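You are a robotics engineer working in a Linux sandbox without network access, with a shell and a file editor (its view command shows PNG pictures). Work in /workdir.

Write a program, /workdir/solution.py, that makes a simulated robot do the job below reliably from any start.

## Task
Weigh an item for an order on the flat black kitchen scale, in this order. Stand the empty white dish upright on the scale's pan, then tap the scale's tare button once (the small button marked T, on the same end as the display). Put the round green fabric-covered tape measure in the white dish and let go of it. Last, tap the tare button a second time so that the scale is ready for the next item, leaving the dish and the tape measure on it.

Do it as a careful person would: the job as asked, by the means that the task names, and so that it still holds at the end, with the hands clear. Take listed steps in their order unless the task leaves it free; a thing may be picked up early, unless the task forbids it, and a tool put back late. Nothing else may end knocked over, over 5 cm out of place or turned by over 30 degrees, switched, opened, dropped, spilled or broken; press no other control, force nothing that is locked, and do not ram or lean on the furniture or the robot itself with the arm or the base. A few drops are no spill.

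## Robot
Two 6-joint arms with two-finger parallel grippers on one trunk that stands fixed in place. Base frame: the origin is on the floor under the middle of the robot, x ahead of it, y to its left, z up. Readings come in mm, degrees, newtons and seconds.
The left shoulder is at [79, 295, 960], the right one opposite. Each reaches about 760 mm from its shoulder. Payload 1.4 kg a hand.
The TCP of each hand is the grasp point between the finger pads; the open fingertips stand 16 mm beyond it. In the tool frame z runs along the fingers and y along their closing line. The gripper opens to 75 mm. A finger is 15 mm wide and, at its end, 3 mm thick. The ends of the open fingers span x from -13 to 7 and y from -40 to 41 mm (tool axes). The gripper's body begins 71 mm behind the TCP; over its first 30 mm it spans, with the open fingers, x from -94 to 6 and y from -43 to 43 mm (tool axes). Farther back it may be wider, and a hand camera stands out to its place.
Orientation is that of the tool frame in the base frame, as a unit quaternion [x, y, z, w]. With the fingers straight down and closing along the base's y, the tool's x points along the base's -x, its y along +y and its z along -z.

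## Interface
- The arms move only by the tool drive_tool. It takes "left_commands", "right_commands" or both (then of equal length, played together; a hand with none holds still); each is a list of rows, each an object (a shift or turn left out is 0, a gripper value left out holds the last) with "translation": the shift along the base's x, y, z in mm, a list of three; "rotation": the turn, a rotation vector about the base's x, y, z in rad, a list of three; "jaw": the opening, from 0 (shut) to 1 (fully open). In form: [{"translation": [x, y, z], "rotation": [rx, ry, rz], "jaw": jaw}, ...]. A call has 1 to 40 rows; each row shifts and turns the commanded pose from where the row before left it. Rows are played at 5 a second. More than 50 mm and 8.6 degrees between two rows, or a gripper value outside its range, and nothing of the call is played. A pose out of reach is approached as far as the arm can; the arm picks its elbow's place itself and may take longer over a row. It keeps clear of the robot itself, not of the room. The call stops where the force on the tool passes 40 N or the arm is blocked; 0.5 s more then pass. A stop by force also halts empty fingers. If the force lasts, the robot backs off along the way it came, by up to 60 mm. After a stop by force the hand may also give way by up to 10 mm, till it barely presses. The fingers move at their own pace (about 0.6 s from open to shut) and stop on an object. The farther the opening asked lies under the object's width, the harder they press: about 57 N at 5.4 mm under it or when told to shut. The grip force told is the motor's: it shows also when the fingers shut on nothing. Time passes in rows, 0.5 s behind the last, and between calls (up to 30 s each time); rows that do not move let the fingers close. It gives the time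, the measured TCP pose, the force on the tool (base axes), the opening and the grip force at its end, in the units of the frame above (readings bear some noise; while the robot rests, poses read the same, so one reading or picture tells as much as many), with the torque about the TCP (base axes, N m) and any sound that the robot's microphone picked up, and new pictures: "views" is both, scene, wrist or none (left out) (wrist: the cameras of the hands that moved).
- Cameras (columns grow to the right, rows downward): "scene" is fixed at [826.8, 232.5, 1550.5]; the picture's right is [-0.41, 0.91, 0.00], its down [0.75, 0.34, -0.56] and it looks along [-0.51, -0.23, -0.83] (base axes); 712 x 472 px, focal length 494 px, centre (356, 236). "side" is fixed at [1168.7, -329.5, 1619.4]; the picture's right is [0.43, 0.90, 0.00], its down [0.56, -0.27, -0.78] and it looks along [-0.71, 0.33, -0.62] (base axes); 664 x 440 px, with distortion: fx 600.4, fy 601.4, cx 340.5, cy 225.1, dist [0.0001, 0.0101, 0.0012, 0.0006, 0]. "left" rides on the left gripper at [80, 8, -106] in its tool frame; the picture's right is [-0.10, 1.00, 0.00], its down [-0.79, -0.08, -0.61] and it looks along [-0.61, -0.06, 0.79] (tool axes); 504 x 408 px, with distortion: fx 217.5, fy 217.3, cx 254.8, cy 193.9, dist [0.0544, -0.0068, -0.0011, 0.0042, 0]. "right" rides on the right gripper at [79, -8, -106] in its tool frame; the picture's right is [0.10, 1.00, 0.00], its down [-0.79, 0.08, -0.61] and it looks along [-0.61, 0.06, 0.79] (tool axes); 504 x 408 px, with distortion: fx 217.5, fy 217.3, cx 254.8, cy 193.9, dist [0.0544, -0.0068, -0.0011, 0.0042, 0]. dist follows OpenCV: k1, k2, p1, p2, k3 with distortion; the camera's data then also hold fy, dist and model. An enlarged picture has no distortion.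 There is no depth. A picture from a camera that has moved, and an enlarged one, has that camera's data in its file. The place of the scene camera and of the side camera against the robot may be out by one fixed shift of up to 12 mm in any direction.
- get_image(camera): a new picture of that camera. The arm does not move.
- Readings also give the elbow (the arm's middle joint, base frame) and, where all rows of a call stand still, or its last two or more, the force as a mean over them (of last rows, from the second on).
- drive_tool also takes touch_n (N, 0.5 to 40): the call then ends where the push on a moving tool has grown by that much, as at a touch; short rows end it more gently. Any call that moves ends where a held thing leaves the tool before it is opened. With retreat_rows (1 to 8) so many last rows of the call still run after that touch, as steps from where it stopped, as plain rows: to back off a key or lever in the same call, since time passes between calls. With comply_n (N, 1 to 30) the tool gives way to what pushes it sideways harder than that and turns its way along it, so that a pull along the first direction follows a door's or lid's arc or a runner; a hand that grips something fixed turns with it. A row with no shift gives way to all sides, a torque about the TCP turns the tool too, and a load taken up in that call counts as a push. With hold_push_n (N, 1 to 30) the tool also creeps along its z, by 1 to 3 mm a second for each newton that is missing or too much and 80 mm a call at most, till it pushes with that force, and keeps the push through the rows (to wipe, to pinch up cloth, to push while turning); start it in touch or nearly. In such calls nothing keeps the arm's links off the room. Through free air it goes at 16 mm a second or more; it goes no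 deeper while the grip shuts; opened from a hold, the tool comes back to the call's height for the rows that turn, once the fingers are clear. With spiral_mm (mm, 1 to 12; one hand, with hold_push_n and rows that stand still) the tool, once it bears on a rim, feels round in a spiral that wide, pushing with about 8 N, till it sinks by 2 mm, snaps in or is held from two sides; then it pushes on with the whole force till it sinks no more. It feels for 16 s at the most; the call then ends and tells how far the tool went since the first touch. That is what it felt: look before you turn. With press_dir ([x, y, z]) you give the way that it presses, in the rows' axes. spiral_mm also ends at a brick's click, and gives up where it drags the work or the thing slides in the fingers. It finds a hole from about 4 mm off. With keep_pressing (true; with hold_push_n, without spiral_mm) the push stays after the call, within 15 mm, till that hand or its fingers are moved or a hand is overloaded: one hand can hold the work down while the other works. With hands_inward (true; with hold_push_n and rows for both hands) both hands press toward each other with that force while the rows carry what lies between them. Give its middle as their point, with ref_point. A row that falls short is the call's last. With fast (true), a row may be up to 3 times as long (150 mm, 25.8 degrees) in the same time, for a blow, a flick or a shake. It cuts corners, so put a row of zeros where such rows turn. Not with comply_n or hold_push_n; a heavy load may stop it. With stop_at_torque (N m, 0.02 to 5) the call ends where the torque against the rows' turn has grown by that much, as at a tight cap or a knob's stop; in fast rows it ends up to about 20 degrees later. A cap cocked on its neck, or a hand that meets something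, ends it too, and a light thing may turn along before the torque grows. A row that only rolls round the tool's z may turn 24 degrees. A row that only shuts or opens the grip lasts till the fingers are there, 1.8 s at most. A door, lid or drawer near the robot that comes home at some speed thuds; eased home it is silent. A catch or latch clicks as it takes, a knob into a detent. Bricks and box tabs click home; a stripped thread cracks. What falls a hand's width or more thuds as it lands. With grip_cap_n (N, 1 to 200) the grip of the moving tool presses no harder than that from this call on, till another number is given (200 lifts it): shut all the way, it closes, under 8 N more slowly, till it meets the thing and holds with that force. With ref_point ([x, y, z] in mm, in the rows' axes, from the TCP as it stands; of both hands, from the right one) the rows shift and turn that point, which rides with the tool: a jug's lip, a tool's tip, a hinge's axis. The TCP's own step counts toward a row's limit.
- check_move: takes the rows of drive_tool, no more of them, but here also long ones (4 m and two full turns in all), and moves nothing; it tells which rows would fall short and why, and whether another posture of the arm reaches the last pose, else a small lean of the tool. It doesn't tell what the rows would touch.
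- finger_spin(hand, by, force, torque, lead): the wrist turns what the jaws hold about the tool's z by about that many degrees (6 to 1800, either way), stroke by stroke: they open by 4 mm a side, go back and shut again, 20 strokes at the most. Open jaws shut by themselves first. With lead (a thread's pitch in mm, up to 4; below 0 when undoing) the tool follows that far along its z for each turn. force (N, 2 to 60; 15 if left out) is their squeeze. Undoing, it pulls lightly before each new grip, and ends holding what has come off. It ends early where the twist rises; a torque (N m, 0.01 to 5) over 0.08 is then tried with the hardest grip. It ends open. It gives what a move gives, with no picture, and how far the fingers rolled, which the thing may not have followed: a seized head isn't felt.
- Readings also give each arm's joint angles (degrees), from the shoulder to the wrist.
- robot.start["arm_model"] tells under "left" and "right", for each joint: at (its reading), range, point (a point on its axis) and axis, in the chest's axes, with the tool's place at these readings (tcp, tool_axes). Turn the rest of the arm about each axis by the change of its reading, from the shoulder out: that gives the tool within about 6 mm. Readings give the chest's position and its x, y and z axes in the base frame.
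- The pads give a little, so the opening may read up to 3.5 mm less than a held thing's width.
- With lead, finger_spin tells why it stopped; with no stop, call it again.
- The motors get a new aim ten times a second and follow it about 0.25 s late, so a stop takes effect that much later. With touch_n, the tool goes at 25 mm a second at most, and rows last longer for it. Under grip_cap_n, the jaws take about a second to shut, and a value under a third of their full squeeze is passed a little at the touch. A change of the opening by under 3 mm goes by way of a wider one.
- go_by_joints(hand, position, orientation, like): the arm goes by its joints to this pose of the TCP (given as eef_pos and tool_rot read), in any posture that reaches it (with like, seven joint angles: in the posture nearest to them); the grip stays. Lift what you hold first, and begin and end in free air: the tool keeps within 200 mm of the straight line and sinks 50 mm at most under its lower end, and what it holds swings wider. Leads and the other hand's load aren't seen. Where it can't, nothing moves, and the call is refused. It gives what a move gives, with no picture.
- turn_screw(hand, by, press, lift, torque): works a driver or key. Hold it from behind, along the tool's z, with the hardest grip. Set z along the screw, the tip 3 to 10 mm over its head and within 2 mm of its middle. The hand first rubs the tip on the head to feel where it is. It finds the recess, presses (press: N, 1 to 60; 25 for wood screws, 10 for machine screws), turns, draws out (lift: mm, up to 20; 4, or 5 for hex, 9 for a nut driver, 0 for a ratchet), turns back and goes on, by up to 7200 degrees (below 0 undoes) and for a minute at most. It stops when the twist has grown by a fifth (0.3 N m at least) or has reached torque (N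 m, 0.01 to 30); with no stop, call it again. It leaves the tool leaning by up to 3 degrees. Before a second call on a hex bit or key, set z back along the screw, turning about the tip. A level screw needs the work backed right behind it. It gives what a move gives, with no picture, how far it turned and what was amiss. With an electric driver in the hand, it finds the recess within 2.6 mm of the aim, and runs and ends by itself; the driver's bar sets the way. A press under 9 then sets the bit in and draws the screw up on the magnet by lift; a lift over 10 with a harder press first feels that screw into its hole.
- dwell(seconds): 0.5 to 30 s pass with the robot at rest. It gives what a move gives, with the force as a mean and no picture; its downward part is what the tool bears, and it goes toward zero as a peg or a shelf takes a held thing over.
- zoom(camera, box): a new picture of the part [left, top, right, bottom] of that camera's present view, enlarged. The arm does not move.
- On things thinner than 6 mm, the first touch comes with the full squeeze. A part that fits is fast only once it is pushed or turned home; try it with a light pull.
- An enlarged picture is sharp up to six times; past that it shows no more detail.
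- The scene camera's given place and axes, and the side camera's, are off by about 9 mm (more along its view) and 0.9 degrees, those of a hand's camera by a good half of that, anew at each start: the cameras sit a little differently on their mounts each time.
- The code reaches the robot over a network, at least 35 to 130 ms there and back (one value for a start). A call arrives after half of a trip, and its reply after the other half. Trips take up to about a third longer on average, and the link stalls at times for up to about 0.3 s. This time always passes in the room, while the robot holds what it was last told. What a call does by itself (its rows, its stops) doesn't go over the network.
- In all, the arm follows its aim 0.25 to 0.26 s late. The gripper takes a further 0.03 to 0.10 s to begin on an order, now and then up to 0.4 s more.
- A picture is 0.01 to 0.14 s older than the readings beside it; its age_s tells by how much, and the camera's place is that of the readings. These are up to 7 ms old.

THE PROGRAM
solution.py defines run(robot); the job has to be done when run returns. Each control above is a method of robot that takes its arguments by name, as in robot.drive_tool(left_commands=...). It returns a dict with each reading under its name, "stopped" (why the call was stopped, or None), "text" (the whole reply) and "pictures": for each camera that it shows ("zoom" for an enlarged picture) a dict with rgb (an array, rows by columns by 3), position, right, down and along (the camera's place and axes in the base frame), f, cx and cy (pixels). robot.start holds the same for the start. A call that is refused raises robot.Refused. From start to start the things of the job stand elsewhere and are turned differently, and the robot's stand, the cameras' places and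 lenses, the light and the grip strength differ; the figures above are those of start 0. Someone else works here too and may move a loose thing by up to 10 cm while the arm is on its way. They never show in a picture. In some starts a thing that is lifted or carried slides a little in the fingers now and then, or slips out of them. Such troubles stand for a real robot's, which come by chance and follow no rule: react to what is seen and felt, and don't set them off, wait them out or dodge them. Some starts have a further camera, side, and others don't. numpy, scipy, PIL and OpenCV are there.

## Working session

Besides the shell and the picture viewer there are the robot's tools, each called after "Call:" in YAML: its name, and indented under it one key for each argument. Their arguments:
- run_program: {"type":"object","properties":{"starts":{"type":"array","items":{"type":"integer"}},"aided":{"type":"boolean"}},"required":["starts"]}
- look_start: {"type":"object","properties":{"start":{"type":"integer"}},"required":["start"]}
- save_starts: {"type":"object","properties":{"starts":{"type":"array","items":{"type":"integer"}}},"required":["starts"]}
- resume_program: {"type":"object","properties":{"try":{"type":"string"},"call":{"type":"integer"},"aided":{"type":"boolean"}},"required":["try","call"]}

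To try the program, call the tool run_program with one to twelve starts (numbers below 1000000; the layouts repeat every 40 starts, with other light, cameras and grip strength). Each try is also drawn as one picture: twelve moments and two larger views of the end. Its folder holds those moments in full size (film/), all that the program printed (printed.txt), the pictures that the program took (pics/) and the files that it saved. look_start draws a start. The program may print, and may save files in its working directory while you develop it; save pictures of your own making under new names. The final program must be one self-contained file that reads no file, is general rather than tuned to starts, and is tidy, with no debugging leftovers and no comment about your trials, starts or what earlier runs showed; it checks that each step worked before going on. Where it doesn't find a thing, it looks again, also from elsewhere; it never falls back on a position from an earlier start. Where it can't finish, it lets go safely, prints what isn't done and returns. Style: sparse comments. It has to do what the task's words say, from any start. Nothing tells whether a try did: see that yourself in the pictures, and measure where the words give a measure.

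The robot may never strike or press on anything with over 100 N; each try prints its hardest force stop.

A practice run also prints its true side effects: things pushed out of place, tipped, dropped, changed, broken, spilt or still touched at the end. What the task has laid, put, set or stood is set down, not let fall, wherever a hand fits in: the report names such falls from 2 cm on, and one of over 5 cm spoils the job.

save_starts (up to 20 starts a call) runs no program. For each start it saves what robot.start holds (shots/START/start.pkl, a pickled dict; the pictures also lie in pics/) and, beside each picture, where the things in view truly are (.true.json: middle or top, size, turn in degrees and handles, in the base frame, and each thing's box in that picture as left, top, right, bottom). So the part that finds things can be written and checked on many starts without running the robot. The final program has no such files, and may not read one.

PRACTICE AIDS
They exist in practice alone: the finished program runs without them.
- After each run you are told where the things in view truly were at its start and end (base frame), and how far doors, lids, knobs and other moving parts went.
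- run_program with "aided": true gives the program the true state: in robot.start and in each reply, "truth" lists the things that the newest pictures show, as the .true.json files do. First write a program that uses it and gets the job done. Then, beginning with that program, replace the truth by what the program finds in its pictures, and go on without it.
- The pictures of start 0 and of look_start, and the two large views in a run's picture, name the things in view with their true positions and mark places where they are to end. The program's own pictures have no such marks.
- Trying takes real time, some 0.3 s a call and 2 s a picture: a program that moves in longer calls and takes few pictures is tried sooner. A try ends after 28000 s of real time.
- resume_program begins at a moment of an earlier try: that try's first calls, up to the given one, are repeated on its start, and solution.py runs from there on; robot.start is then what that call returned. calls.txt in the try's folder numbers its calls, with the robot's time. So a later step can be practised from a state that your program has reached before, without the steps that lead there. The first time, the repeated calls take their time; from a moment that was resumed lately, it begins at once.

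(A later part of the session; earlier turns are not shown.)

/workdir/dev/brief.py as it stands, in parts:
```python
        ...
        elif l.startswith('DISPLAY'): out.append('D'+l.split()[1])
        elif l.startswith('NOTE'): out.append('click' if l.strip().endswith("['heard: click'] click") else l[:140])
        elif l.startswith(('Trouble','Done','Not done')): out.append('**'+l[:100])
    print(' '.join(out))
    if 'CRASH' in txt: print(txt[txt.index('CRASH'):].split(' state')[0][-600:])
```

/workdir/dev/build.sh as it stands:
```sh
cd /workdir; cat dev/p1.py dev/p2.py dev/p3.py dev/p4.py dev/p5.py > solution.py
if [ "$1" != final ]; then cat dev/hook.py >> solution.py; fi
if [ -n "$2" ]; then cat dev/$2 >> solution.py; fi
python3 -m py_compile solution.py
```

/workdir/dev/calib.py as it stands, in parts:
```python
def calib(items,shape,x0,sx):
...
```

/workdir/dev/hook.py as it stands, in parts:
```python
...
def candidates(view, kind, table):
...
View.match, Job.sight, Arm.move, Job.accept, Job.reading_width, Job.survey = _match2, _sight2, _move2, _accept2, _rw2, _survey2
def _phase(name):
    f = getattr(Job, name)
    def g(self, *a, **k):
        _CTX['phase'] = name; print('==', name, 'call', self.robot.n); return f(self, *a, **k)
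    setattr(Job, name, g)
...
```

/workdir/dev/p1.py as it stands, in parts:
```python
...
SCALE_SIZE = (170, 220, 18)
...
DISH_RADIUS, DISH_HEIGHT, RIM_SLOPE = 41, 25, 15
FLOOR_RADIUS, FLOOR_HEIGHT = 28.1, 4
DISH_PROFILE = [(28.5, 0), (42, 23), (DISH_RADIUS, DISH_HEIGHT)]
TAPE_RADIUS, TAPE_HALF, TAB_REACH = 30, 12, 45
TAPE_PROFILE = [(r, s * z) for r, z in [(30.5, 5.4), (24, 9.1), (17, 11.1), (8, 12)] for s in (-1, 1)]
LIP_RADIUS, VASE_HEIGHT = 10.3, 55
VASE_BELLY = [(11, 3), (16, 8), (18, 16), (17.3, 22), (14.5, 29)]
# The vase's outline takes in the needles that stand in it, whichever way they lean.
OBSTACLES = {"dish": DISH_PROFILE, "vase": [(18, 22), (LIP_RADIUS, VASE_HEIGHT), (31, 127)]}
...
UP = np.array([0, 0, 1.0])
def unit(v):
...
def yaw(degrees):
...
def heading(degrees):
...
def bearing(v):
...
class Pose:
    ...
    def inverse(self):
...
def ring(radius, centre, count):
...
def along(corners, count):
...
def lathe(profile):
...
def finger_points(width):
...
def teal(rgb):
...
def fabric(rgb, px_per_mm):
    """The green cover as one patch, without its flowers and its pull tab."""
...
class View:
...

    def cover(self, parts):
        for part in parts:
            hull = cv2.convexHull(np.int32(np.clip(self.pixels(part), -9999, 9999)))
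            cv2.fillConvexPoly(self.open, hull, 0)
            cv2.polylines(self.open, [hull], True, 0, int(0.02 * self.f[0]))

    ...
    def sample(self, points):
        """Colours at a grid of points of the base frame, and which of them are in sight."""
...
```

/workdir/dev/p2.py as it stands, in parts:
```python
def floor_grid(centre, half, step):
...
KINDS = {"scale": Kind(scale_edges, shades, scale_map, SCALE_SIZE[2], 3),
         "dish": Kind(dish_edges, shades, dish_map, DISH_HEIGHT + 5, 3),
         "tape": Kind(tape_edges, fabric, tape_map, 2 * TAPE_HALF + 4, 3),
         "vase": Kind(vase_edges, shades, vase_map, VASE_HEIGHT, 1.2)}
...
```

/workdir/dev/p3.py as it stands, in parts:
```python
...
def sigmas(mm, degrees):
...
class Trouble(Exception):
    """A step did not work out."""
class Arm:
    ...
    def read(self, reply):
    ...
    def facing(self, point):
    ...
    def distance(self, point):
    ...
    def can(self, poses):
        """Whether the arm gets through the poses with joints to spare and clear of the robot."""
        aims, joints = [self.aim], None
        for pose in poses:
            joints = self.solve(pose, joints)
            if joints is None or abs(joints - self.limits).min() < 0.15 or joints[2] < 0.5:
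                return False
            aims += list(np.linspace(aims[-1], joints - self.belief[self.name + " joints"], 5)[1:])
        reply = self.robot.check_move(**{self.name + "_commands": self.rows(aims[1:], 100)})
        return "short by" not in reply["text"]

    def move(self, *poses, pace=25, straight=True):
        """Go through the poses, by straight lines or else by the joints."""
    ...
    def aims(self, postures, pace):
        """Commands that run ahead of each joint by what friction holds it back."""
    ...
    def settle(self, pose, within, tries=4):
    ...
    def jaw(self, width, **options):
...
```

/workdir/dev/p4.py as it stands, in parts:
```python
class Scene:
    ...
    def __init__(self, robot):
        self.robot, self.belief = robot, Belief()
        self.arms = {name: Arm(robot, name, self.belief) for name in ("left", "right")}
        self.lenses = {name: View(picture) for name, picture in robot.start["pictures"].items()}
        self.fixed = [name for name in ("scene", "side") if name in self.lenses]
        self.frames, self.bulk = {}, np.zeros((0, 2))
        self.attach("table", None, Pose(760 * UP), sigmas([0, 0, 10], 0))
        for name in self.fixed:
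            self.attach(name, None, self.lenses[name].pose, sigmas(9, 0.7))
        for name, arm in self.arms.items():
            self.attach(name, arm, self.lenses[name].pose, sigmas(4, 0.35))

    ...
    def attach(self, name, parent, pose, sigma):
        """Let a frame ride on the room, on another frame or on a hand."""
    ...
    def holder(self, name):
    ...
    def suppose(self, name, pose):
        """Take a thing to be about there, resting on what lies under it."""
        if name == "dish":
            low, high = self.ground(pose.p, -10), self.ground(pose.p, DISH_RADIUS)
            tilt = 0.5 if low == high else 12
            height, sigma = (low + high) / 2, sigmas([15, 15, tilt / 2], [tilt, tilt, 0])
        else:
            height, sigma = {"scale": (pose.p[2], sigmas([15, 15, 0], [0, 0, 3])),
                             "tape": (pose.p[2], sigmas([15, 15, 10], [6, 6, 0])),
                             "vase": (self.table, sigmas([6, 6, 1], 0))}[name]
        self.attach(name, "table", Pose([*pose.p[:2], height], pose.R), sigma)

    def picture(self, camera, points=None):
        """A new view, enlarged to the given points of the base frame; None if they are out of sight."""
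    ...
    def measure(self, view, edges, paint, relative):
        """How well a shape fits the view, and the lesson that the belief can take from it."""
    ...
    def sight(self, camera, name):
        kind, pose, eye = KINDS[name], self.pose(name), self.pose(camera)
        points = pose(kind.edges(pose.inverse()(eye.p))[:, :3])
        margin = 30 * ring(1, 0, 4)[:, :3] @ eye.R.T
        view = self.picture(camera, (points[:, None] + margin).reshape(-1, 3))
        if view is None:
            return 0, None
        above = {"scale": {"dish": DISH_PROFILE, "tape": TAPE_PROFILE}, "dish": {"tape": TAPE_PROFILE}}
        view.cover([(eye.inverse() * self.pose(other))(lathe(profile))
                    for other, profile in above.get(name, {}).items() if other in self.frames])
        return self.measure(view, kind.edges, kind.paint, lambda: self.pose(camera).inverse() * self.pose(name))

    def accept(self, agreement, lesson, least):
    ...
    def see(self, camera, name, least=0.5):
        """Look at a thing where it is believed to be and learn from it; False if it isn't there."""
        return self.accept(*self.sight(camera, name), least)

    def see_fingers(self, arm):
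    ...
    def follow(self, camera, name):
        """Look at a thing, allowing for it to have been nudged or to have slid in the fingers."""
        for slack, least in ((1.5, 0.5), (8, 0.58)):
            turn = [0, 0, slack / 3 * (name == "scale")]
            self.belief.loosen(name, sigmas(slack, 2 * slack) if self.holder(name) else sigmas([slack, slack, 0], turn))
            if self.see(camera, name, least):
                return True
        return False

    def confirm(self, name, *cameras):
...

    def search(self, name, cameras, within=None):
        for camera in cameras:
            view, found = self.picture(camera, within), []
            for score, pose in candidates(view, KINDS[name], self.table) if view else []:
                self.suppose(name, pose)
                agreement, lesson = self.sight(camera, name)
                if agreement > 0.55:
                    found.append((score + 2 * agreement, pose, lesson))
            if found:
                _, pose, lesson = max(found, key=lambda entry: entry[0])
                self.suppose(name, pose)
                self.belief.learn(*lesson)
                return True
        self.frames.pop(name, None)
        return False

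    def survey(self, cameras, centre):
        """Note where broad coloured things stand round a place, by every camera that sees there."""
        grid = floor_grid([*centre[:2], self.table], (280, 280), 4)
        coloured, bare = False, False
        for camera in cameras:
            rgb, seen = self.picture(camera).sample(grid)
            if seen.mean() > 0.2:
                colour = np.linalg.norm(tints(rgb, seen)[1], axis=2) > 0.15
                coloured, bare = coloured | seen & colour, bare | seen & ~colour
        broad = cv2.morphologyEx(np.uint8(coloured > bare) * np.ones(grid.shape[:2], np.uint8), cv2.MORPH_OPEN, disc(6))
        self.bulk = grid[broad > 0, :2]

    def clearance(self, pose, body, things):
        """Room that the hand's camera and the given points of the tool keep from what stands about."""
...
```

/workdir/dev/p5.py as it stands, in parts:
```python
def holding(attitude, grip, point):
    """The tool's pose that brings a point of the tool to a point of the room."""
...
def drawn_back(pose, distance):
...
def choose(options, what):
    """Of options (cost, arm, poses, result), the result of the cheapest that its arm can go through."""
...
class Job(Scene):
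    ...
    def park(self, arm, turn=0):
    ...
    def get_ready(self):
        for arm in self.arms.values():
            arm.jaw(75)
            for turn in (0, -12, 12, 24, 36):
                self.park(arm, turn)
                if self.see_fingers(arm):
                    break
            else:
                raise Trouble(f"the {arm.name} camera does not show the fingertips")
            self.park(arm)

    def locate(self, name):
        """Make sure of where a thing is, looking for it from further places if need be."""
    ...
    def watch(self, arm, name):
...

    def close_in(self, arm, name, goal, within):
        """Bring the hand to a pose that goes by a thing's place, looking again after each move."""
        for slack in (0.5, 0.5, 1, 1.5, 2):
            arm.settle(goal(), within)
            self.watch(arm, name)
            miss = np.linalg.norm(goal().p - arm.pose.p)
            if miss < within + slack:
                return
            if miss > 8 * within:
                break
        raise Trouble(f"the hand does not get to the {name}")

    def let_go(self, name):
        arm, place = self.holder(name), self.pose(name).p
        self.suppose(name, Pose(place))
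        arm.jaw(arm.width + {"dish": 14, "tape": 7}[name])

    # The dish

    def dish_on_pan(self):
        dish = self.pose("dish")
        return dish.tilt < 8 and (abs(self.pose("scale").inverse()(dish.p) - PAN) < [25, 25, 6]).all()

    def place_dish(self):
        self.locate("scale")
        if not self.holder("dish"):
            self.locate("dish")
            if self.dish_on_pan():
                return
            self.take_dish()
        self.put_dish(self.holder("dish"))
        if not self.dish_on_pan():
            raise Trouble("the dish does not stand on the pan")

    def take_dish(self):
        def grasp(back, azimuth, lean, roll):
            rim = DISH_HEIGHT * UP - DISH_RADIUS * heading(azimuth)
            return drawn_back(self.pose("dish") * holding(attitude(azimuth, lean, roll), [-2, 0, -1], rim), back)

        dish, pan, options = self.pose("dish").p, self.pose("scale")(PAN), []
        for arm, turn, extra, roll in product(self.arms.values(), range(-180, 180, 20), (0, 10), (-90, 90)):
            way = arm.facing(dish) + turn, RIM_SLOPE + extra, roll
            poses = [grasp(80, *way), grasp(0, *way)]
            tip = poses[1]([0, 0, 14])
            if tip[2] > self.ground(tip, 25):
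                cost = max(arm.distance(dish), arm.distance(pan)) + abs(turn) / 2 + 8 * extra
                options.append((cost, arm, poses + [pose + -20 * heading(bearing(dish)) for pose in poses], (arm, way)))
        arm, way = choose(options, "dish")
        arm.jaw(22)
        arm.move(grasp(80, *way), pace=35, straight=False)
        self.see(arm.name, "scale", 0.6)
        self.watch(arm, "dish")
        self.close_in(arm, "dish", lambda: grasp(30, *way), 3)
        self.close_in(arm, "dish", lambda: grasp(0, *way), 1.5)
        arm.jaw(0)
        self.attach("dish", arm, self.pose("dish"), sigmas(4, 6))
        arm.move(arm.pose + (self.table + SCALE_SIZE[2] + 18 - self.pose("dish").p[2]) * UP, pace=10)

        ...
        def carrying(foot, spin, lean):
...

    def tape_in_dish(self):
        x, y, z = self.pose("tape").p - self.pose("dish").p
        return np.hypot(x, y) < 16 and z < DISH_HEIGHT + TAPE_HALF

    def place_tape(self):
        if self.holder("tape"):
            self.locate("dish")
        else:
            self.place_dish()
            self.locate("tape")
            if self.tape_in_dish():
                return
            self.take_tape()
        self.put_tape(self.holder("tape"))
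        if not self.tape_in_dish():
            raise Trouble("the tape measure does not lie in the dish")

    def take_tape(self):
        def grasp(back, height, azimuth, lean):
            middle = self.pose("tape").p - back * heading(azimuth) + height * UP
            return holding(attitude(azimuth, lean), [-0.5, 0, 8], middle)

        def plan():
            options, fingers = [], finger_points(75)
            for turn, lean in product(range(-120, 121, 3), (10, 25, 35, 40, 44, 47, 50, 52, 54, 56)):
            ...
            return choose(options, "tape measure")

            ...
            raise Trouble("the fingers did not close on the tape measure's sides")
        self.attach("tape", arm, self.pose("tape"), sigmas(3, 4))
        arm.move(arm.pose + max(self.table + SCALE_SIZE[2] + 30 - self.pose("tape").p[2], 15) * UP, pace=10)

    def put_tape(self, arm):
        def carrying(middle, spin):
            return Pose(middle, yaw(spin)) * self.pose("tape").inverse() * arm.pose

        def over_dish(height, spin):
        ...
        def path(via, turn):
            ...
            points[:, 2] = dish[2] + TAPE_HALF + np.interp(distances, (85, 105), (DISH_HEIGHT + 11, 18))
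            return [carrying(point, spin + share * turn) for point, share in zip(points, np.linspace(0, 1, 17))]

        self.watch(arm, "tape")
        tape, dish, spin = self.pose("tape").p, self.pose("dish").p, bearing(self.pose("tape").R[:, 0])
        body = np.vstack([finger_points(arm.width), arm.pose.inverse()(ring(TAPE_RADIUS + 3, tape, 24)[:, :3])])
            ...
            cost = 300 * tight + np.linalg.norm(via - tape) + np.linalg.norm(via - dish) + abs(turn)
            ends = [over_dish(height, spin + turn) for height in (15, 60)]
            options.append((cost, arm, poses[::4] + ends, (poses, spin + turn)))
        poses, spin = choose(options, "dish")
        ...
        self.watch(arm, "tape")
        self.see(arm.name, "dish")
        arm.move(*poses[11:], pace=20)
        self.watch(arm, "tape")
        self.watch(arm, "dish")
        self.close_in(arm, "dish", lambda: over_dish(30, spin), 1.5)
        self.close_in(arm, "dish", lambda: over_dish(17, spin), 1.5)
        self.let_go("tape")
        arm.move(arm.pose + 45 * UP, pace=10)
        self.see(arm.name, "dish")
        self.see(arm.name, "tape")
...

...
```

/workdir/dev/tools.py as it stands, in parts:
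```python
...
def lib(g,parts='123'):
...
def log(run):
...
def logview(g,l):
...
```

```bash
cd /workdir/dev; sed -i "s/    print(' '.join(out))/    t=' '.join(out);print(t if len(t)<1100 else t[:900]+' ... '+t[-150:])/" brief.py; grep -A75 "^#29 " ../runs/008_start0/printed.txt | grep -v "check\|^ c\|dish\|scale"| cut -c1-70 | sed 's/ q \[.*//' | head -42;  python3 show.py 008_start0 4 400 29 31-37
```

```text
#29 left vase q=0.14 d=[6 -2 -1 0 1 0] chi=11
PLAN tape measure left cost -11.8 rank 0 az -73 lean 50 [-73.0, 50] t=
   move left [604 220 817] err [-3.5 0.6 -2.0]
#30 left tape q=0.85 d=[-4 0 1 -0 0 -1] chi=2
   -> tape [619.0 166.0 787.5] tilt 4 table 760.2
  TRUE measure [612 165 790] 0 -107.0
   move left [609 199 795] err [0.5 -0.5 -0.3]
#31 left tape q=0.75 d=[-3 0 0 -0 -0 -0] chi=2
   -> tape [617.6 166.1 787.6] tilt 4 table 760.3
  TRUE measure [606 159 790] 0 -123.0
   move left [616 172 792] err [-0.3 1.1 0.5]
#32 left tape q=0.75 d=[-7 1 3 -0 0 -0] chi=12
   -> tape [613.3 164.8 787.7] tilt 4 table 760.4
  TRUE measure [600 155 789] 0 -126.0
  TRUE spool [620 165 770] 0 -105.0
   move left [612 171 792] err [1.3 -0.6 0.0]
#33 left tape q=0.73 d=[-7 1 3 -0 -0 0] chi=17
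   -> tape [608.5 162.2 787.9] tilt 4 table 760.6
  TRUE measure [595 153 790] 2 -126.0
  TRUE spool [616 164 771] 0 -105.0
  TRUE vase [597 106 789] 0 -100.0
   move left [607 168 793] err [2.2 1.4 0.5]
  TRUE measure [594 153 790] 1 -126.0
  TRUE spool [615 163 770] 0 -105.0
  TRUE vase [597 106 789] 0 -99.0
   move left [607 168 793] err [1.2 0.9 -0.1]
  TRUE measure [591 152 790] 2 -127.0
  TRUE vase [596 105 789] 0 -97.0
   move left [607 168 793] err [-1.2 -0.3 0.2]
#34 left tape q=0.81 d=[-9 1 3 0 -0 -0] chi=28
   -> tape [603.0 157.9 788.0] tilt 4 table 760.7
  TRUE measure [588 149 790] 1 -126.0
  TRUE spool [614 161 771] 0 -105.0
  TRUE vase [594 103 790] 3 -93.0
   move left [601 164 793] err [3.5 1.7 0.2]
  TRUE measure [587 149 790] 1 -127.0
  TRUE vase [594 103 790] 2 -91.0
   move left [601 164 793] err [2.5 1.4 0.4]
  TRUE measure [586 149 790] 1 -126.0
  TRUE spool [613 160 771] 0 -105.0
  TRUE vase [594 103 790] 3 -90.0
   move left [601 164 793] err [1.7 1.3 -0.0]
```

View /workdir/tmp/a.png

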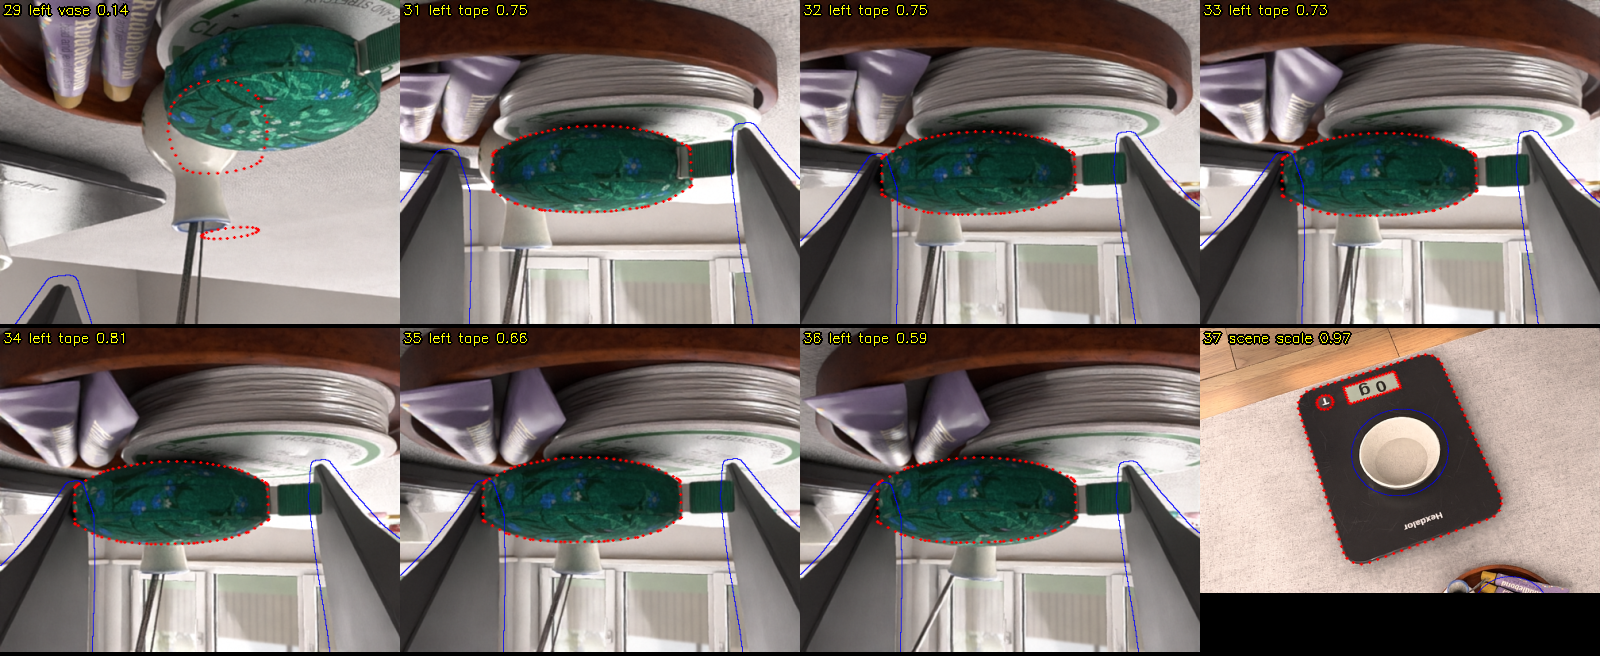

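```bash
cd /workdir/dev; grep -A70 "== put_tape" ../runs/008_start7/printed.txt | grep -v "check\|^ c\|move\|scale"| cut -c1-60 | head -38 | tr '\n' ';';  python3 show.py 008_start7 4 400 39 43 45 47 49 50 51 52 57 69 71 83
```

```text
== put_tape call 96;#43 left tape q=0.93 d=[1 0 1 -1 1 -0] chi=0;   -> tape [680.5 163.7 799.3] tilt 0 table 765.1;PLAN dish left cost 627.3 rank 0 az -55 lean 52 [1.0] t=0.0;  TRUE measure [552 105 806] 3 -141.0;#44 left tape q=0.96 d=[-0 0 -0 -1 -0 -0] chi=0;   -> tape [550.7 102.8 810.7] tilt 1 table 765.1;#45 left dish q=0.28 d=[-17 -24 -15 4 -1 -2] chi=19;  TRUE measure [548 -14 822] 3 -141.0;#46 left tape q=0.93 d=[0 -0 0 0 -0 0] chi=0;   -> tape [546.9 -18.8 828.2] tilt 0 table 765.1;#47 left dish q=0.64 d=[-2 -0 1 -0 -1 1] chi=2;   -> dish [547.9 -18.4 783.1] tilt 0 table 764.9;  TRUE measure [546 -15 817] 3 -141.0;  TRUE measure [547 -16 817] 3 -141.0;#48 left dish q=0.63 d=[1 1 -1 0 0 0] chi=1;   -> dish [547.8 -17.8 783.2] tilt 0 table 765.0;  TRUE dish [548 -16 790] 0 -14.0;  TRUE measure [547 -16 807] 3 -141.0;  TRUE measure [548 -17 807] 3 -141.0;  TRUE dish [548 -16 791] 0 -14.0;#49 left dish q=0.63 d=[0 0 0 0 0 -1] chi=2;   -> dish [548.4 -17.9 783.2] tilt 0 table 765.1;== let_go call 112;  TRUE dish [548 -16 790] 0 -14.0;  TRUE measure [549 -17 796] 16 -141.0;  TRUE dish [547 -16 790] 0 -15.0;  TRUE measure [548 -17 796] 16 -142.0;#50 left dish q=0.61 d=[-1 0 0 -0 -0 0] chi=1;   -> dish [548.2 -17.8 782.9] tilt 0 table 764.7;#51 left tape q=0.54 d=[3 -14 17 -1 0 10] chi=6;   -> tape [560.9 -29.8 798.9] tilt 10 table 764.7;#52 scene tape q=0.36 d=[11 -9 6 0 1 -1] chi=39;#53 scene tape q=0.40 d=[13 -7 7 -0 0 -0] chi=4;#54 side tape q=0.65 d=[-0 12 4 -1 -0 0] chi=1;   -> tape [559.8 -29.3 798.3] tilt 10 table 764.3;Trouble: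 the tape measure does not lie in the dish;== recover call 120;
```

View /workdir/tmp/a.png

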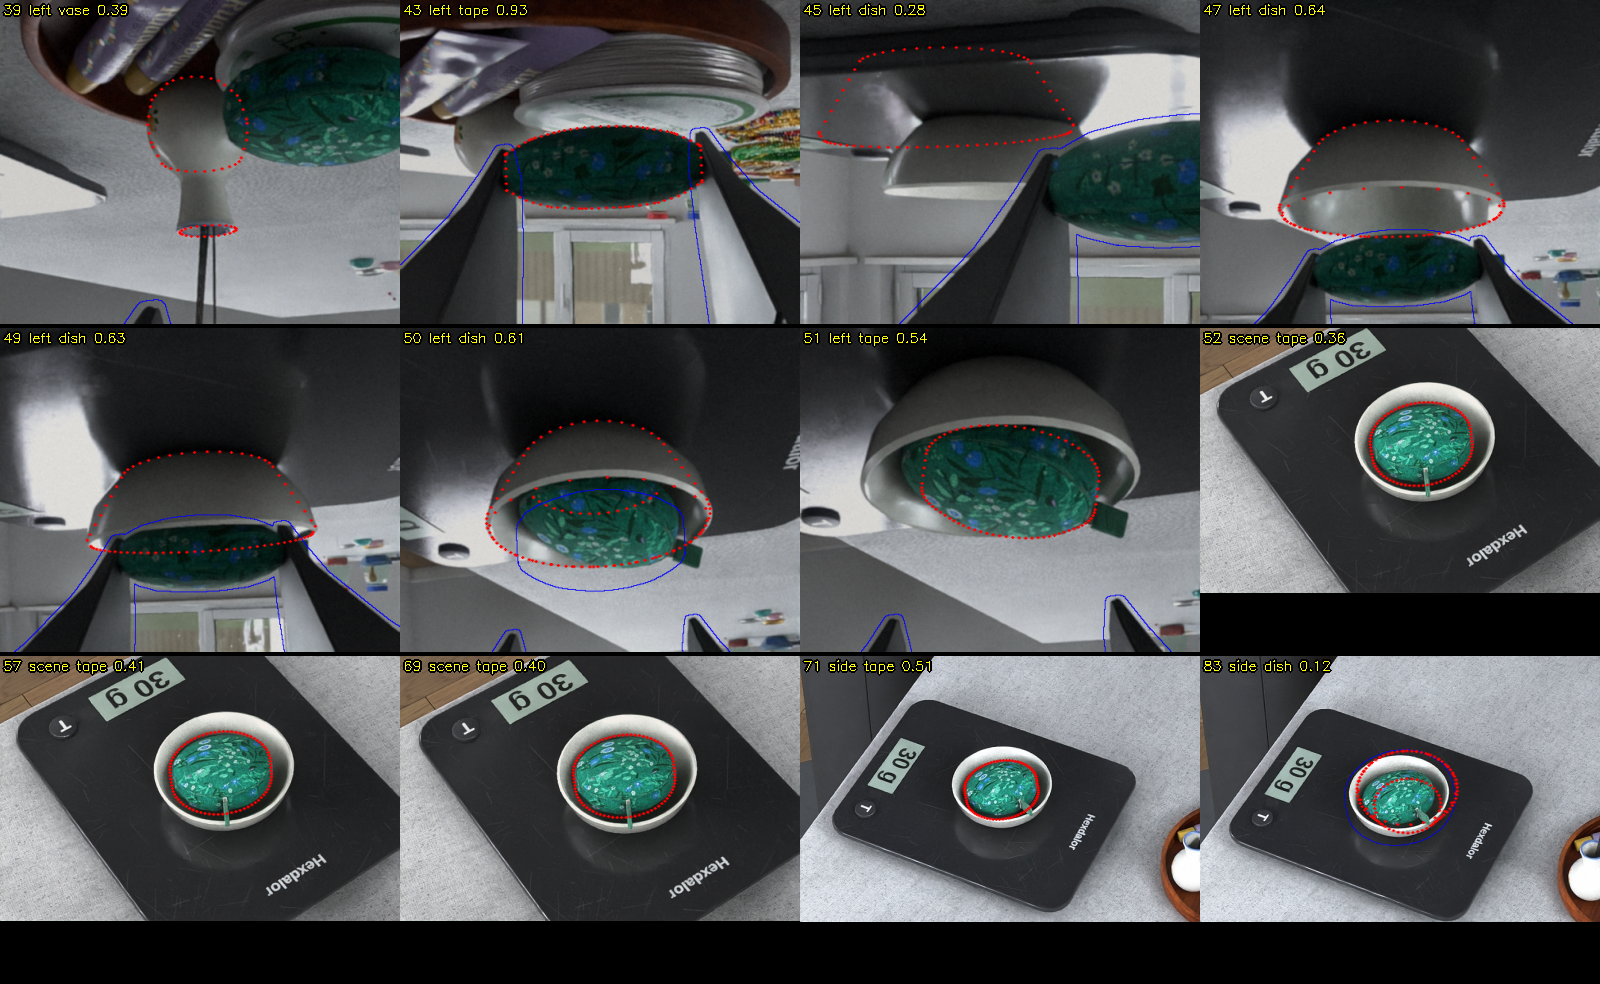

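```bash
cd /workdir/dev; cat > t.py <<'E'
from tools import *
lib(globals());exec(open('calib.py').read())
L=log('008_start7');M=log('007_start0');N=log('007_start1')
def shape(eye,x,ref=None):
    def body(x): return lathe([(x[0],0),(x[1],7),(x[2],15),(42,x[3]),(x[4],25)])
    b=body(x);b0=body(x if ref is None else ref)
    ahead = unit(b0.mean(0) - eye);across = np.linalg.svd(ahead[None])[2][1:]
    flat = (b0 - eye) @ across.T / ((b0 - eye) @ ahead)[:, None]
    hull = cv2.convexHull(np.float32(1000 * flat), returnPoints=False)[:, 0]
    e=[along(b[np.r_[hull, hull[0]]], 72)]
    if eye[2]-25>.15*np.linalg.norm(eye):
        f0=ring(28.1,4*UP,40);s=eye-f0[:,:3];at=f0[:,:2]+s[:,:2]*21/s[:,2:]
        e+=[ring(x[7],x[8]*UP,24),ring(x[5],x[6]*UP,40)[np.hypot(*at.T)<38]]
    return np.vstack(e)
ls=[L[i] for i in (47,48,49,50)]+[l for l in L[:30]+M+N if 'dish' in l['tag'] and l['q']>.6][::2]
items=[(logview(globals(),l),Pose(*l['pose']),shades,(3,.03)) for l in ls]
print([round(float(l['q']),2) for l in ls])
calib(items,shape,[28.5,34,38.6,23,41,28.1,4,41,25],[1]*9)
E
python3 t.py
```

```text
[0.64, 0.63, 0.63, 0.61, 0.87, 0.88, 0.89, 0.88, 0.72, 0.81, 0.85, 0.86, 0.8, 0.82, 0.85, 0.92, 0.63, 0.7, 0.81, 0.82, 0.73, 0.7, 0.91]
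[28.29, 34.29, 38.53, 22.73, 40.95, 28.06, 3.83, 41.14, 24.82] [0.71, 0.61, 0.68, 0.64, 0.87, 0.87, 0.9, 0.86, 0.69, 0.76, 0.81, 0.82, 0.74, 0.78, 0.93, 0.91, 0.58, 0.61, 0.78, 0.79, 0.69, 0.7, 0.92]
[28.02, 34.28, 38.37, 22.65, 41.01, 28.06, 3.82, 41.2, 24.82] [0.68, 0.53, 0.8, 0.64, 0.87, 0.9, 0.91, 0.82, 0.7, 0.77, 0.82, 0.79, 0.72, 0.81, 0.93, 0.93, 0.58, 0.68, 0.8, 0.79, 0.66, 0.8, 0.94]
[27.88, 34.2, 38.24, 22.79, 41.07, 28.03, 3.97, 41.09, 24.96] [0.67, 0.54, 0.82, 0.68, 0.86, 0.89, 0.91, 0.79, 0.7, 0.78, 0.86, 0.79, 0.74, 0.77, 0.91, 0.94, 0.62, 0.69, 0.81, 0.79, 0.67, 0.71, 0.91]
[27.78, 34.17, 38.11, 22.88, 41.09, 28.02, 4.03, 41.01, 25.05] [0.67, 0.52, 0.77, 0.71, 0.88, 0.9, 0.91, 0.82, 0.69, 0.79, 0.84, 0.81, 0.74, 0.75, 0.92, 0.92, 0.57, 0.67, 0.87, 0.78, 0.68, 0.67, 0.92]
sd [0.14, 0.08, 0.08, 0.13, 0.08, 0.03, 0.1, 0.04, 0.09]
```

```bash
cd /workdir/dev; cat > t.py <<'E'
from tools import *
lib(globals());exec(open('calib.py').read())
A=[l for r in ('008_start7','008_start0','007_start0','007_start1','007_start7') for l in log(r)[:44] if 'vase' in l['tag'] and l['q']>.35]
def shape(eye,x,ref=None):
    def body(x): return lathe([(x[0],4),(x[1],10),(x[2],17),(x[3],24),(x[4],31)])
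    b=body(x);b0=body(x if ref is None else ref)
    ahead = unit(b0.mean(0) - eye);across = np.linalg.svd(ahead[None])[2][1:]
    flat = (b0 - eye) @ across.T / ((b0 - eye) @ ahead)[:, None]
    hull = cv2.convexHull(np.float32(1000 * flat), returnPoints=False)[:, 0]
    return np.vstack([along(b[np.r_[hull, hull[0]]], 40),ring(x[5],x[6]*UP,24)])
items=[(logview(globals(),l),Pose(*l['pose']),shades,(3,.005)) for l in A]
print([(l['tag'][:5],round(float(l['q']),2)) for l in A])
calib(items,shape,[12,16.5,18,17,13,10.3,54.5],[1]*6+[.3])
E
python3 t.py
```

```text
[('scene', 0.56), ('left ', 0.39), ('scene', 0.66), ('scene', 0.68), ('scene', 0.61), ('scene', 0.52), ('side ', 0.69)]
[12.33, 16.5, 18.37, 17.4, 12.81, 10.28, 54.56] [0.69, 0.41, 0.69, 0.67, 0.75, 0.69, 0.77]
[12.45, 16.47, 18.41, 17.51, 12.6, 10.26, 54.49] [0.84, 0.55, 0.86, 0.86, 0.86, 0.86, 0.75]
[12.28, 16.44, 18.4, 17.56, 12.72, 10.27, 54.54] [0.84, 0.58, 0.86, 0.84, 0.86, 0.86, 0.75]
[12.21, 16.43, 18.4, 17.57, 12.77, 10.27, 54.56] [0.84, 0.56, 0.86, 0.84, 0.88, 0.84, 0.75]
sd [0.31, 0.09, 0.05, 0.07, 0.28, 0.04, 0.17]
```

```bash
cd /workdir/dev; cat > ed.py <<'E'
class F:
    def __init__(self,n): self.n=n; self.s=open(n).read()
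    def __enter__(self): return self
    def __exit__(self,t,*a):
        if t is None: open(self.n,'w').write(self.s)
    def r(self,a,b):
        assert self.s.count(a)==1,(self.n,self.s.count(a),a)
        self.s=self.s.replace(a,b)
    def between(self,a,b,new):
        i=self.s.index(a);j=self.s.index(b,i) if b else len(self.s)
        self.s=self.s[:i]+new+self.s[j:]
E
python3 - <<'E'
from ed import F
with F('p1.py') as f:
    f.r("DISH_PROFILE = [(28.5, 0), (42, 23),","DISH_PROFILE = [(27.8, 0), (33, 4.6), (42, 23),")
    f.r("10.3, 55\n","10.3, 54.5\n")
    f.r("[(11, 3), (16, 8), (18, 16), (17.3, 22), (14.5, 29)]","[(12.2, 4), (16.4, 10), (18.4, 17), (17.6, 24), (12.8, 31)]")
    f.r("def cover(self, parts):","def cover(self, parts, margin=0.01):")
    f.r("int(0.02 * self.f[0]))","1 + int(2 * margin * self.f[0]))")
with F('p4.py') as f:
    f.r('''        self.frames, self.bulk = {}, np.zeros((0, 2))''','''        self.frames, self.bulk, self.last_view, self.filled = {}, np.zeros((0, 2)), None, False''')
    f.between('''        view = self.picture(camera, (points[:, None]''','''        return self.measure(view, kind''','''        view = self.last_view = self.picture(camera, (points[:, None] + margin).reshape(-1, 3))
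        if view is None:
            return 0, None
        if name == "scale" and "dish" in self.frames:
            view.cover([(eye.inverse() * self.pose("dish"))(lathe(DISH_PROFILE))])
        if name in ("dish", "vase"):
            view.open[fabric(view.rgb, view.f[0] / np.linalg.norm(pose.p - eye.p))[..., 0] > 0.2] = 0
''')
    f.between('''    def search(self''','''            if found:''','''    def search(self, name, cameras, within=None):
        kind = KINDS[name]
        if name == "dish" and self.filled:
            kind = kind._replace(map=tape_map, height=SCALE_SIZE[2] + DISH_HEIGHT)
        for camera in cameras:
            view, found = self.picture(camera, within), []
            for score, pose in candidates(view, kind, self.table) if view else []:
                self.suppose(name, pose)
                agreement, lesson = self.sight(camera, name)
                if agreement > 0.6:
                    found.append((score + 2 * agreement, pose, lesson))
''')
    f.r("((1.5, 0.5), (8, 0.58))","((1.5, 0.44), (8, 0.58))")
    f.r('''    def survey(self''','''    def tab_votes(self, camera):
        """Look at the tape measure: for each degree round it, how much speaks for its pull tab being there."""
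        if not self.see(camera, "tape"):
            return np.zeros(360)
        view, tape = self.last_view, self.pose("tape")
        view.pose = self.pose(camera)
        view.cover([(view.pose.inverse() * tape)(1.05 * lathe(TAPE_PROFILE))], 0)
        plate = product(np.linspace(TAPE_RADIUS + 5, TAB_REACH - 1, 8), np.linspace(-4.5, 4.5, 8))
        rgb, seen = view.sample(tape(np.stack([ring(r, z * UP, 360)[:, :3] for r, z in plate])))
        return ((teal(rgb) - 0.4) * seen).mean(0)

    def tape_in_dish(self):
        """Whether the dish, where it has just been seen, is filled with green."""
        rgb, seen = self.last_view.sample(self.pose("dish")(floor_grid(DISH_HEIGHT * UP, (16, 16), 1)))
        self.filled = (teal(rgb) > 0.5).mean() > 0.6
        return self.filled

    def survey(self''')
    f.r('''        return self.accept(*self.sight(camera, name), least)
''','''        if not self.accept(*self.sight(camera, name), least):
            return False
        self.last_view.pose = self.pose(camera)
        return True
''')
    f.r('''        view.pose = self.pose(camera)
        view.cover([(view.pose''','''        view.cover([(view.pose''')
    f.r("found.append((score + 2 * agreement, pose, lesson))","found.append((score + 2 * agreement, pose, lesson, self.last_view))")
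    f.r('''                _, pose, lesson = max(''','''                _, pose, lesson, self.last_view = max(''')
    f.r("sigmas([15, 15, 10], [6, 6, 0])","sigmas([15, 15, 10], [4, 4, 0])")
with F('p3.py') as f:
    f.r('''            aims += list(np.linspace(aims[-1], joints - self.belief[self.name + " joints"], 5)[1:])
        reply = self.robot.check_move(**{self.name + "_commands": self.rows(aims[1:], 100)})
        return "short by" not in reply["text"]''','''            aims += list(np.linspace(aims[-1], joints - self.belief[self.name + " joints"], 5)[1:])
        rows = self.rows(aims[1:], 100)
        nearer = rows[:4] + [{"translation": [-15, 0, 0]}] + rows[4:]
        return not any("short by" in self.robot.check_move(**{self.name + "_commands": trial})["text"]
                       for trial in (nearer, rows))''')
with F('p5.py') as f:
    f.between('''    def close_in(self''','''    # The dish''','''    def close_in(self, arm, name, goal, within, rounds=4):
        """Bring the hand to a pose that goes by a thing's place, looking again after each move."""
        for _ in range(rounds):
            arm.settle(goal(), within)
            self.watch(arm, name)
            miss = np.linalg.norm(goal().p - arm.pose.p)
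            if not within + 0.5 < miss < 5 * within:
                break
        if miss > within + 3:
            raise Trouble(f"the hand does not get to the {name}")

    def let_go(self, name):
        arm = self.holder(name)
        self.suppose(name, Pose(self.pose(name).p))
        arm.jaw(arm.width + (14 if name == "dish" and not self.filled else 7))

''')
    f.r("< [25, 25, 6]","< [35, 35, 6]")
    f.r('''            self.locate("dish")
            if self.dish_on_pan():''','''            self.locate("dish")
            self.look_into_dish()
            if self.dish_on_pan():''')
    f.r('''poses + [pose + -20 * heading(bearing(dish)) for pose in poses], ''','poses, ')
    f.r("arm.jaw(22)","arm.jaw(11 if self.filled else 22)")
    f.between('''    def tape_in_dish''','''    def take_tape''','''    def place_tape(self):
        if self.holder("tape"):
            self.locate("dish")
        else:
            self.place_dish()
            if self.filled:
                return
            self.locate("tape")
            self.take_tape()
        self.put_tape(self.holder("tape"))
        self.place_dish()
        if not self.filled:
            raise Trouble("the tape measure does not lie in the dish")

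''')
    f.between('''        def plan():''','''        self.attach("tape", arm''','''        def plan(arms):
            options, fingers = [], finger_points(71)
            for arm, turn, lean in product(arms, range(-120, 121, 3), (10, 25, 35, 40, 44, 47, 50, 52, 54, 56)):
                way = arm.facing(self.pose("tape").p) + turn, lean
                poses = [grasp(80, 70, *way), grasp(30, 3, *way), grasp(0, 0, *way)]
                room = min(self.clearance(pose, fingers, OBSTACLES) for pose in poses)
                # A finger must push the tab aside or miss it: on the tab's very end it wedges.
                wedge = np.interp(abs((votes.argmax() - way[0] + 180) % 360 - 180), (108, 120, 138, 150), (0, 1, 1, 0))
                cost = 15 * wedge - min(room, 12) + abs(turn) / 15 + abs(lean - 48) / 10 + arm.distance(poses[2].p) / 50
                options.append((cost, arm, poses, (arm, way)))
            return choose(options, "tape measure")

        tape = self.pose("tape").p
        arm = min(self.arms.values(), key=lambda arm: arm.distance(tape))
        cameras = [*self.fixed, arm.name]
        self.park(arm, min(abs(arm.facing(tape)), 30))
        arm.jaw(71)
        self.see(arm.name, "scale", 0.6)
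        votes = sum(self.tab_votes(camera) for camera in cameras)
        if self.search("vase", cameras, floor_grid(tape + 25 * UP, (120, 120), 40).reshape(-1, 3)):
            self.see(arm.name, "vase")
        self.survey(cameras, tape)
        arm, way = plan(self.arms.values())
        arm.jaw(71)
        arm.move(grasp(80, 70, *way), pace=35, straight=False)
        self.watch(arm, "tape")
        votes += self.tab_votes(arm.name)
        _, way = plan([arm])
        self.close_in(arm, "tape", lambda: grasp(50, 25, *way), 5)
        self.close_in(arm, "tape", lambda: grasp(30, 3, *way), 2.5, 3)
        try:
            self.close_in(arm, "tape", lambda: grasp(0, 0, *way), 1.5, 2)
            arm.jaw(0)
            if abs(arm.width - 2 * TAPE_RADIUS + 1) > 4:
                raise Trouble("the fingers did not close on the tape measure's sides")
        except Trouble:
            arm.jaw(75)
            raise
''')
    f.r('''            return Pose(middle, yaw(spin)) * self.pose("tape").inverse() * arm.pose
''','''            return holding(yaw(spin) @ held, arm.pose.inverse()(self.pose("tape").p), middle)
''')
    f.r("carrying(point, spin + share * turn)","carrying(point, share * turn)")
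    f.r('''tape, dish, spin = self.pose("tape").p, self.pose("dish").p, bearing(self.pose("tape").R[:, 0])''','''tape, dish, held = self.pose("tape").p, self.pose("dish").p, arm.pose.R''')
    f.r('''            ends = [over_dish(height, spin + turn) for height in (15, 60)]
            options.append((cost, arm, poses[::4] + ends, (poses, spin + turn)))''','''            options.append((cost, arm, [*poses[::4], over_dish(15, turn), over_dish(60, turn)], (poses, turn)))''')
    f.r('''        self.see(arm.name, "dish")
        arm.move(*poses[11:], pace=20)''','''        if not self.confirm("dish") or np.linalg.norm(self.pose("dish").p - dish) > 12:
            raise Trouble("the dish is not where it was")
        arm.move(*poses[11:], pace=20)''')
    f.r('''        self.see(arm.name, "dish")
        self.see(arm.name, "tape")
        self.park(arm)
        self.locate("tape")
''','''        self.park(arm)
''')
    f.r('''        self.let_go("tape")
''','''        self.let_go("tape")
        self.filled = True
''')
with F('p4.py') as f:
    f.between("    def tape_in_dish","    def survey",'''    def look_into_dish(self):
        """Note whether the dish, in the view that has just shown it, has the green tape measure in it."""
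        rgb, _ = self.last_view.sample(self.pose("dish")(floor_grid(DISH_HEIGHT * UP, (16, 16), 1)))
        self.filled = (teal(rgb) > 0.5).mean() > 0.6

''')
with F('hook.py') as f:
    f.r("def _phase(name):",'''_tv, _li = Job.tab_votes, Job.look_into_dish
def _tv2(self, c):
    v = _tv(self, c); print('TAB', c, v.argmax(), '%.2f' % v.max()); return v
def _li2(self):
    _li(self); print('FILL %.2f' % (teal(self.last_view.sample(self.pose("dish")(floor_grid(DISH_HEIGHT * UP, (16, 16), 1)))[0]) > 0.5).mean())
Job.tab_votes, Job.look_into_dish = _tv2, _li2
def _phase(name):''')
with F('brief.py') as f:
    f.r("        elif l.startswith('NOTE')","        elif l.startswith('TAB'): out.append('T%s:%s'%(l.split()[2],l.split()[3][1:]))\n        elif l.startswith('FILL'): out+=['F'+l.split()[1]]*(l!='FILL 0.00')\n        elif l.startswith('NOTE')")
E
sh build.sh
```

```text
(no output)
```

```bash
cd /workdir/dev; python3 - <<'E'
from ed import F
with F('p5.py') as f:
    f.between('''        arm.move(*poses[:11])''','''        self.watch(arm, "dish")
        self.close_in(arm, "dish", lambda: over_dish(30''','''        arm.move(*poses)
        self.watch(arm, "tape")
''')
    f.r("arm.move(arm.pose + 15 * UP, drawn_back(arm.pose + 15 * UP, 60), pace=15)","arm.move(drawn_back(arm.pose, 30), drawn_back(arm.pose, 50) + 30 * UP, pace=15)")
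    f.r('''            self.locate("tape")
            self.take_tape()''','''            self.locate("tape")
            if np.linalg.norm((self.pose("tape").p - self.pose("dish").p)[:2]) < 18:
                return
            self.take_tape()''')
with F('p4.py') as f:
    f.between('''        kind = KINDS[name]
        if name == "dish" and self.filled''','''                self.suppose(name, pose)''','''        kinds = [KINDS[name]] + [KINDS["tape"]] * (name == "dish" and self.filled)
        for camera, kind in product(cameras, kinds):
            view, found = self.picture(camera, within), []
            for score, pose in candidates(view, kind, self.table) if view else []:
''')
E
sh build.sh
```

```text
(no output)
```

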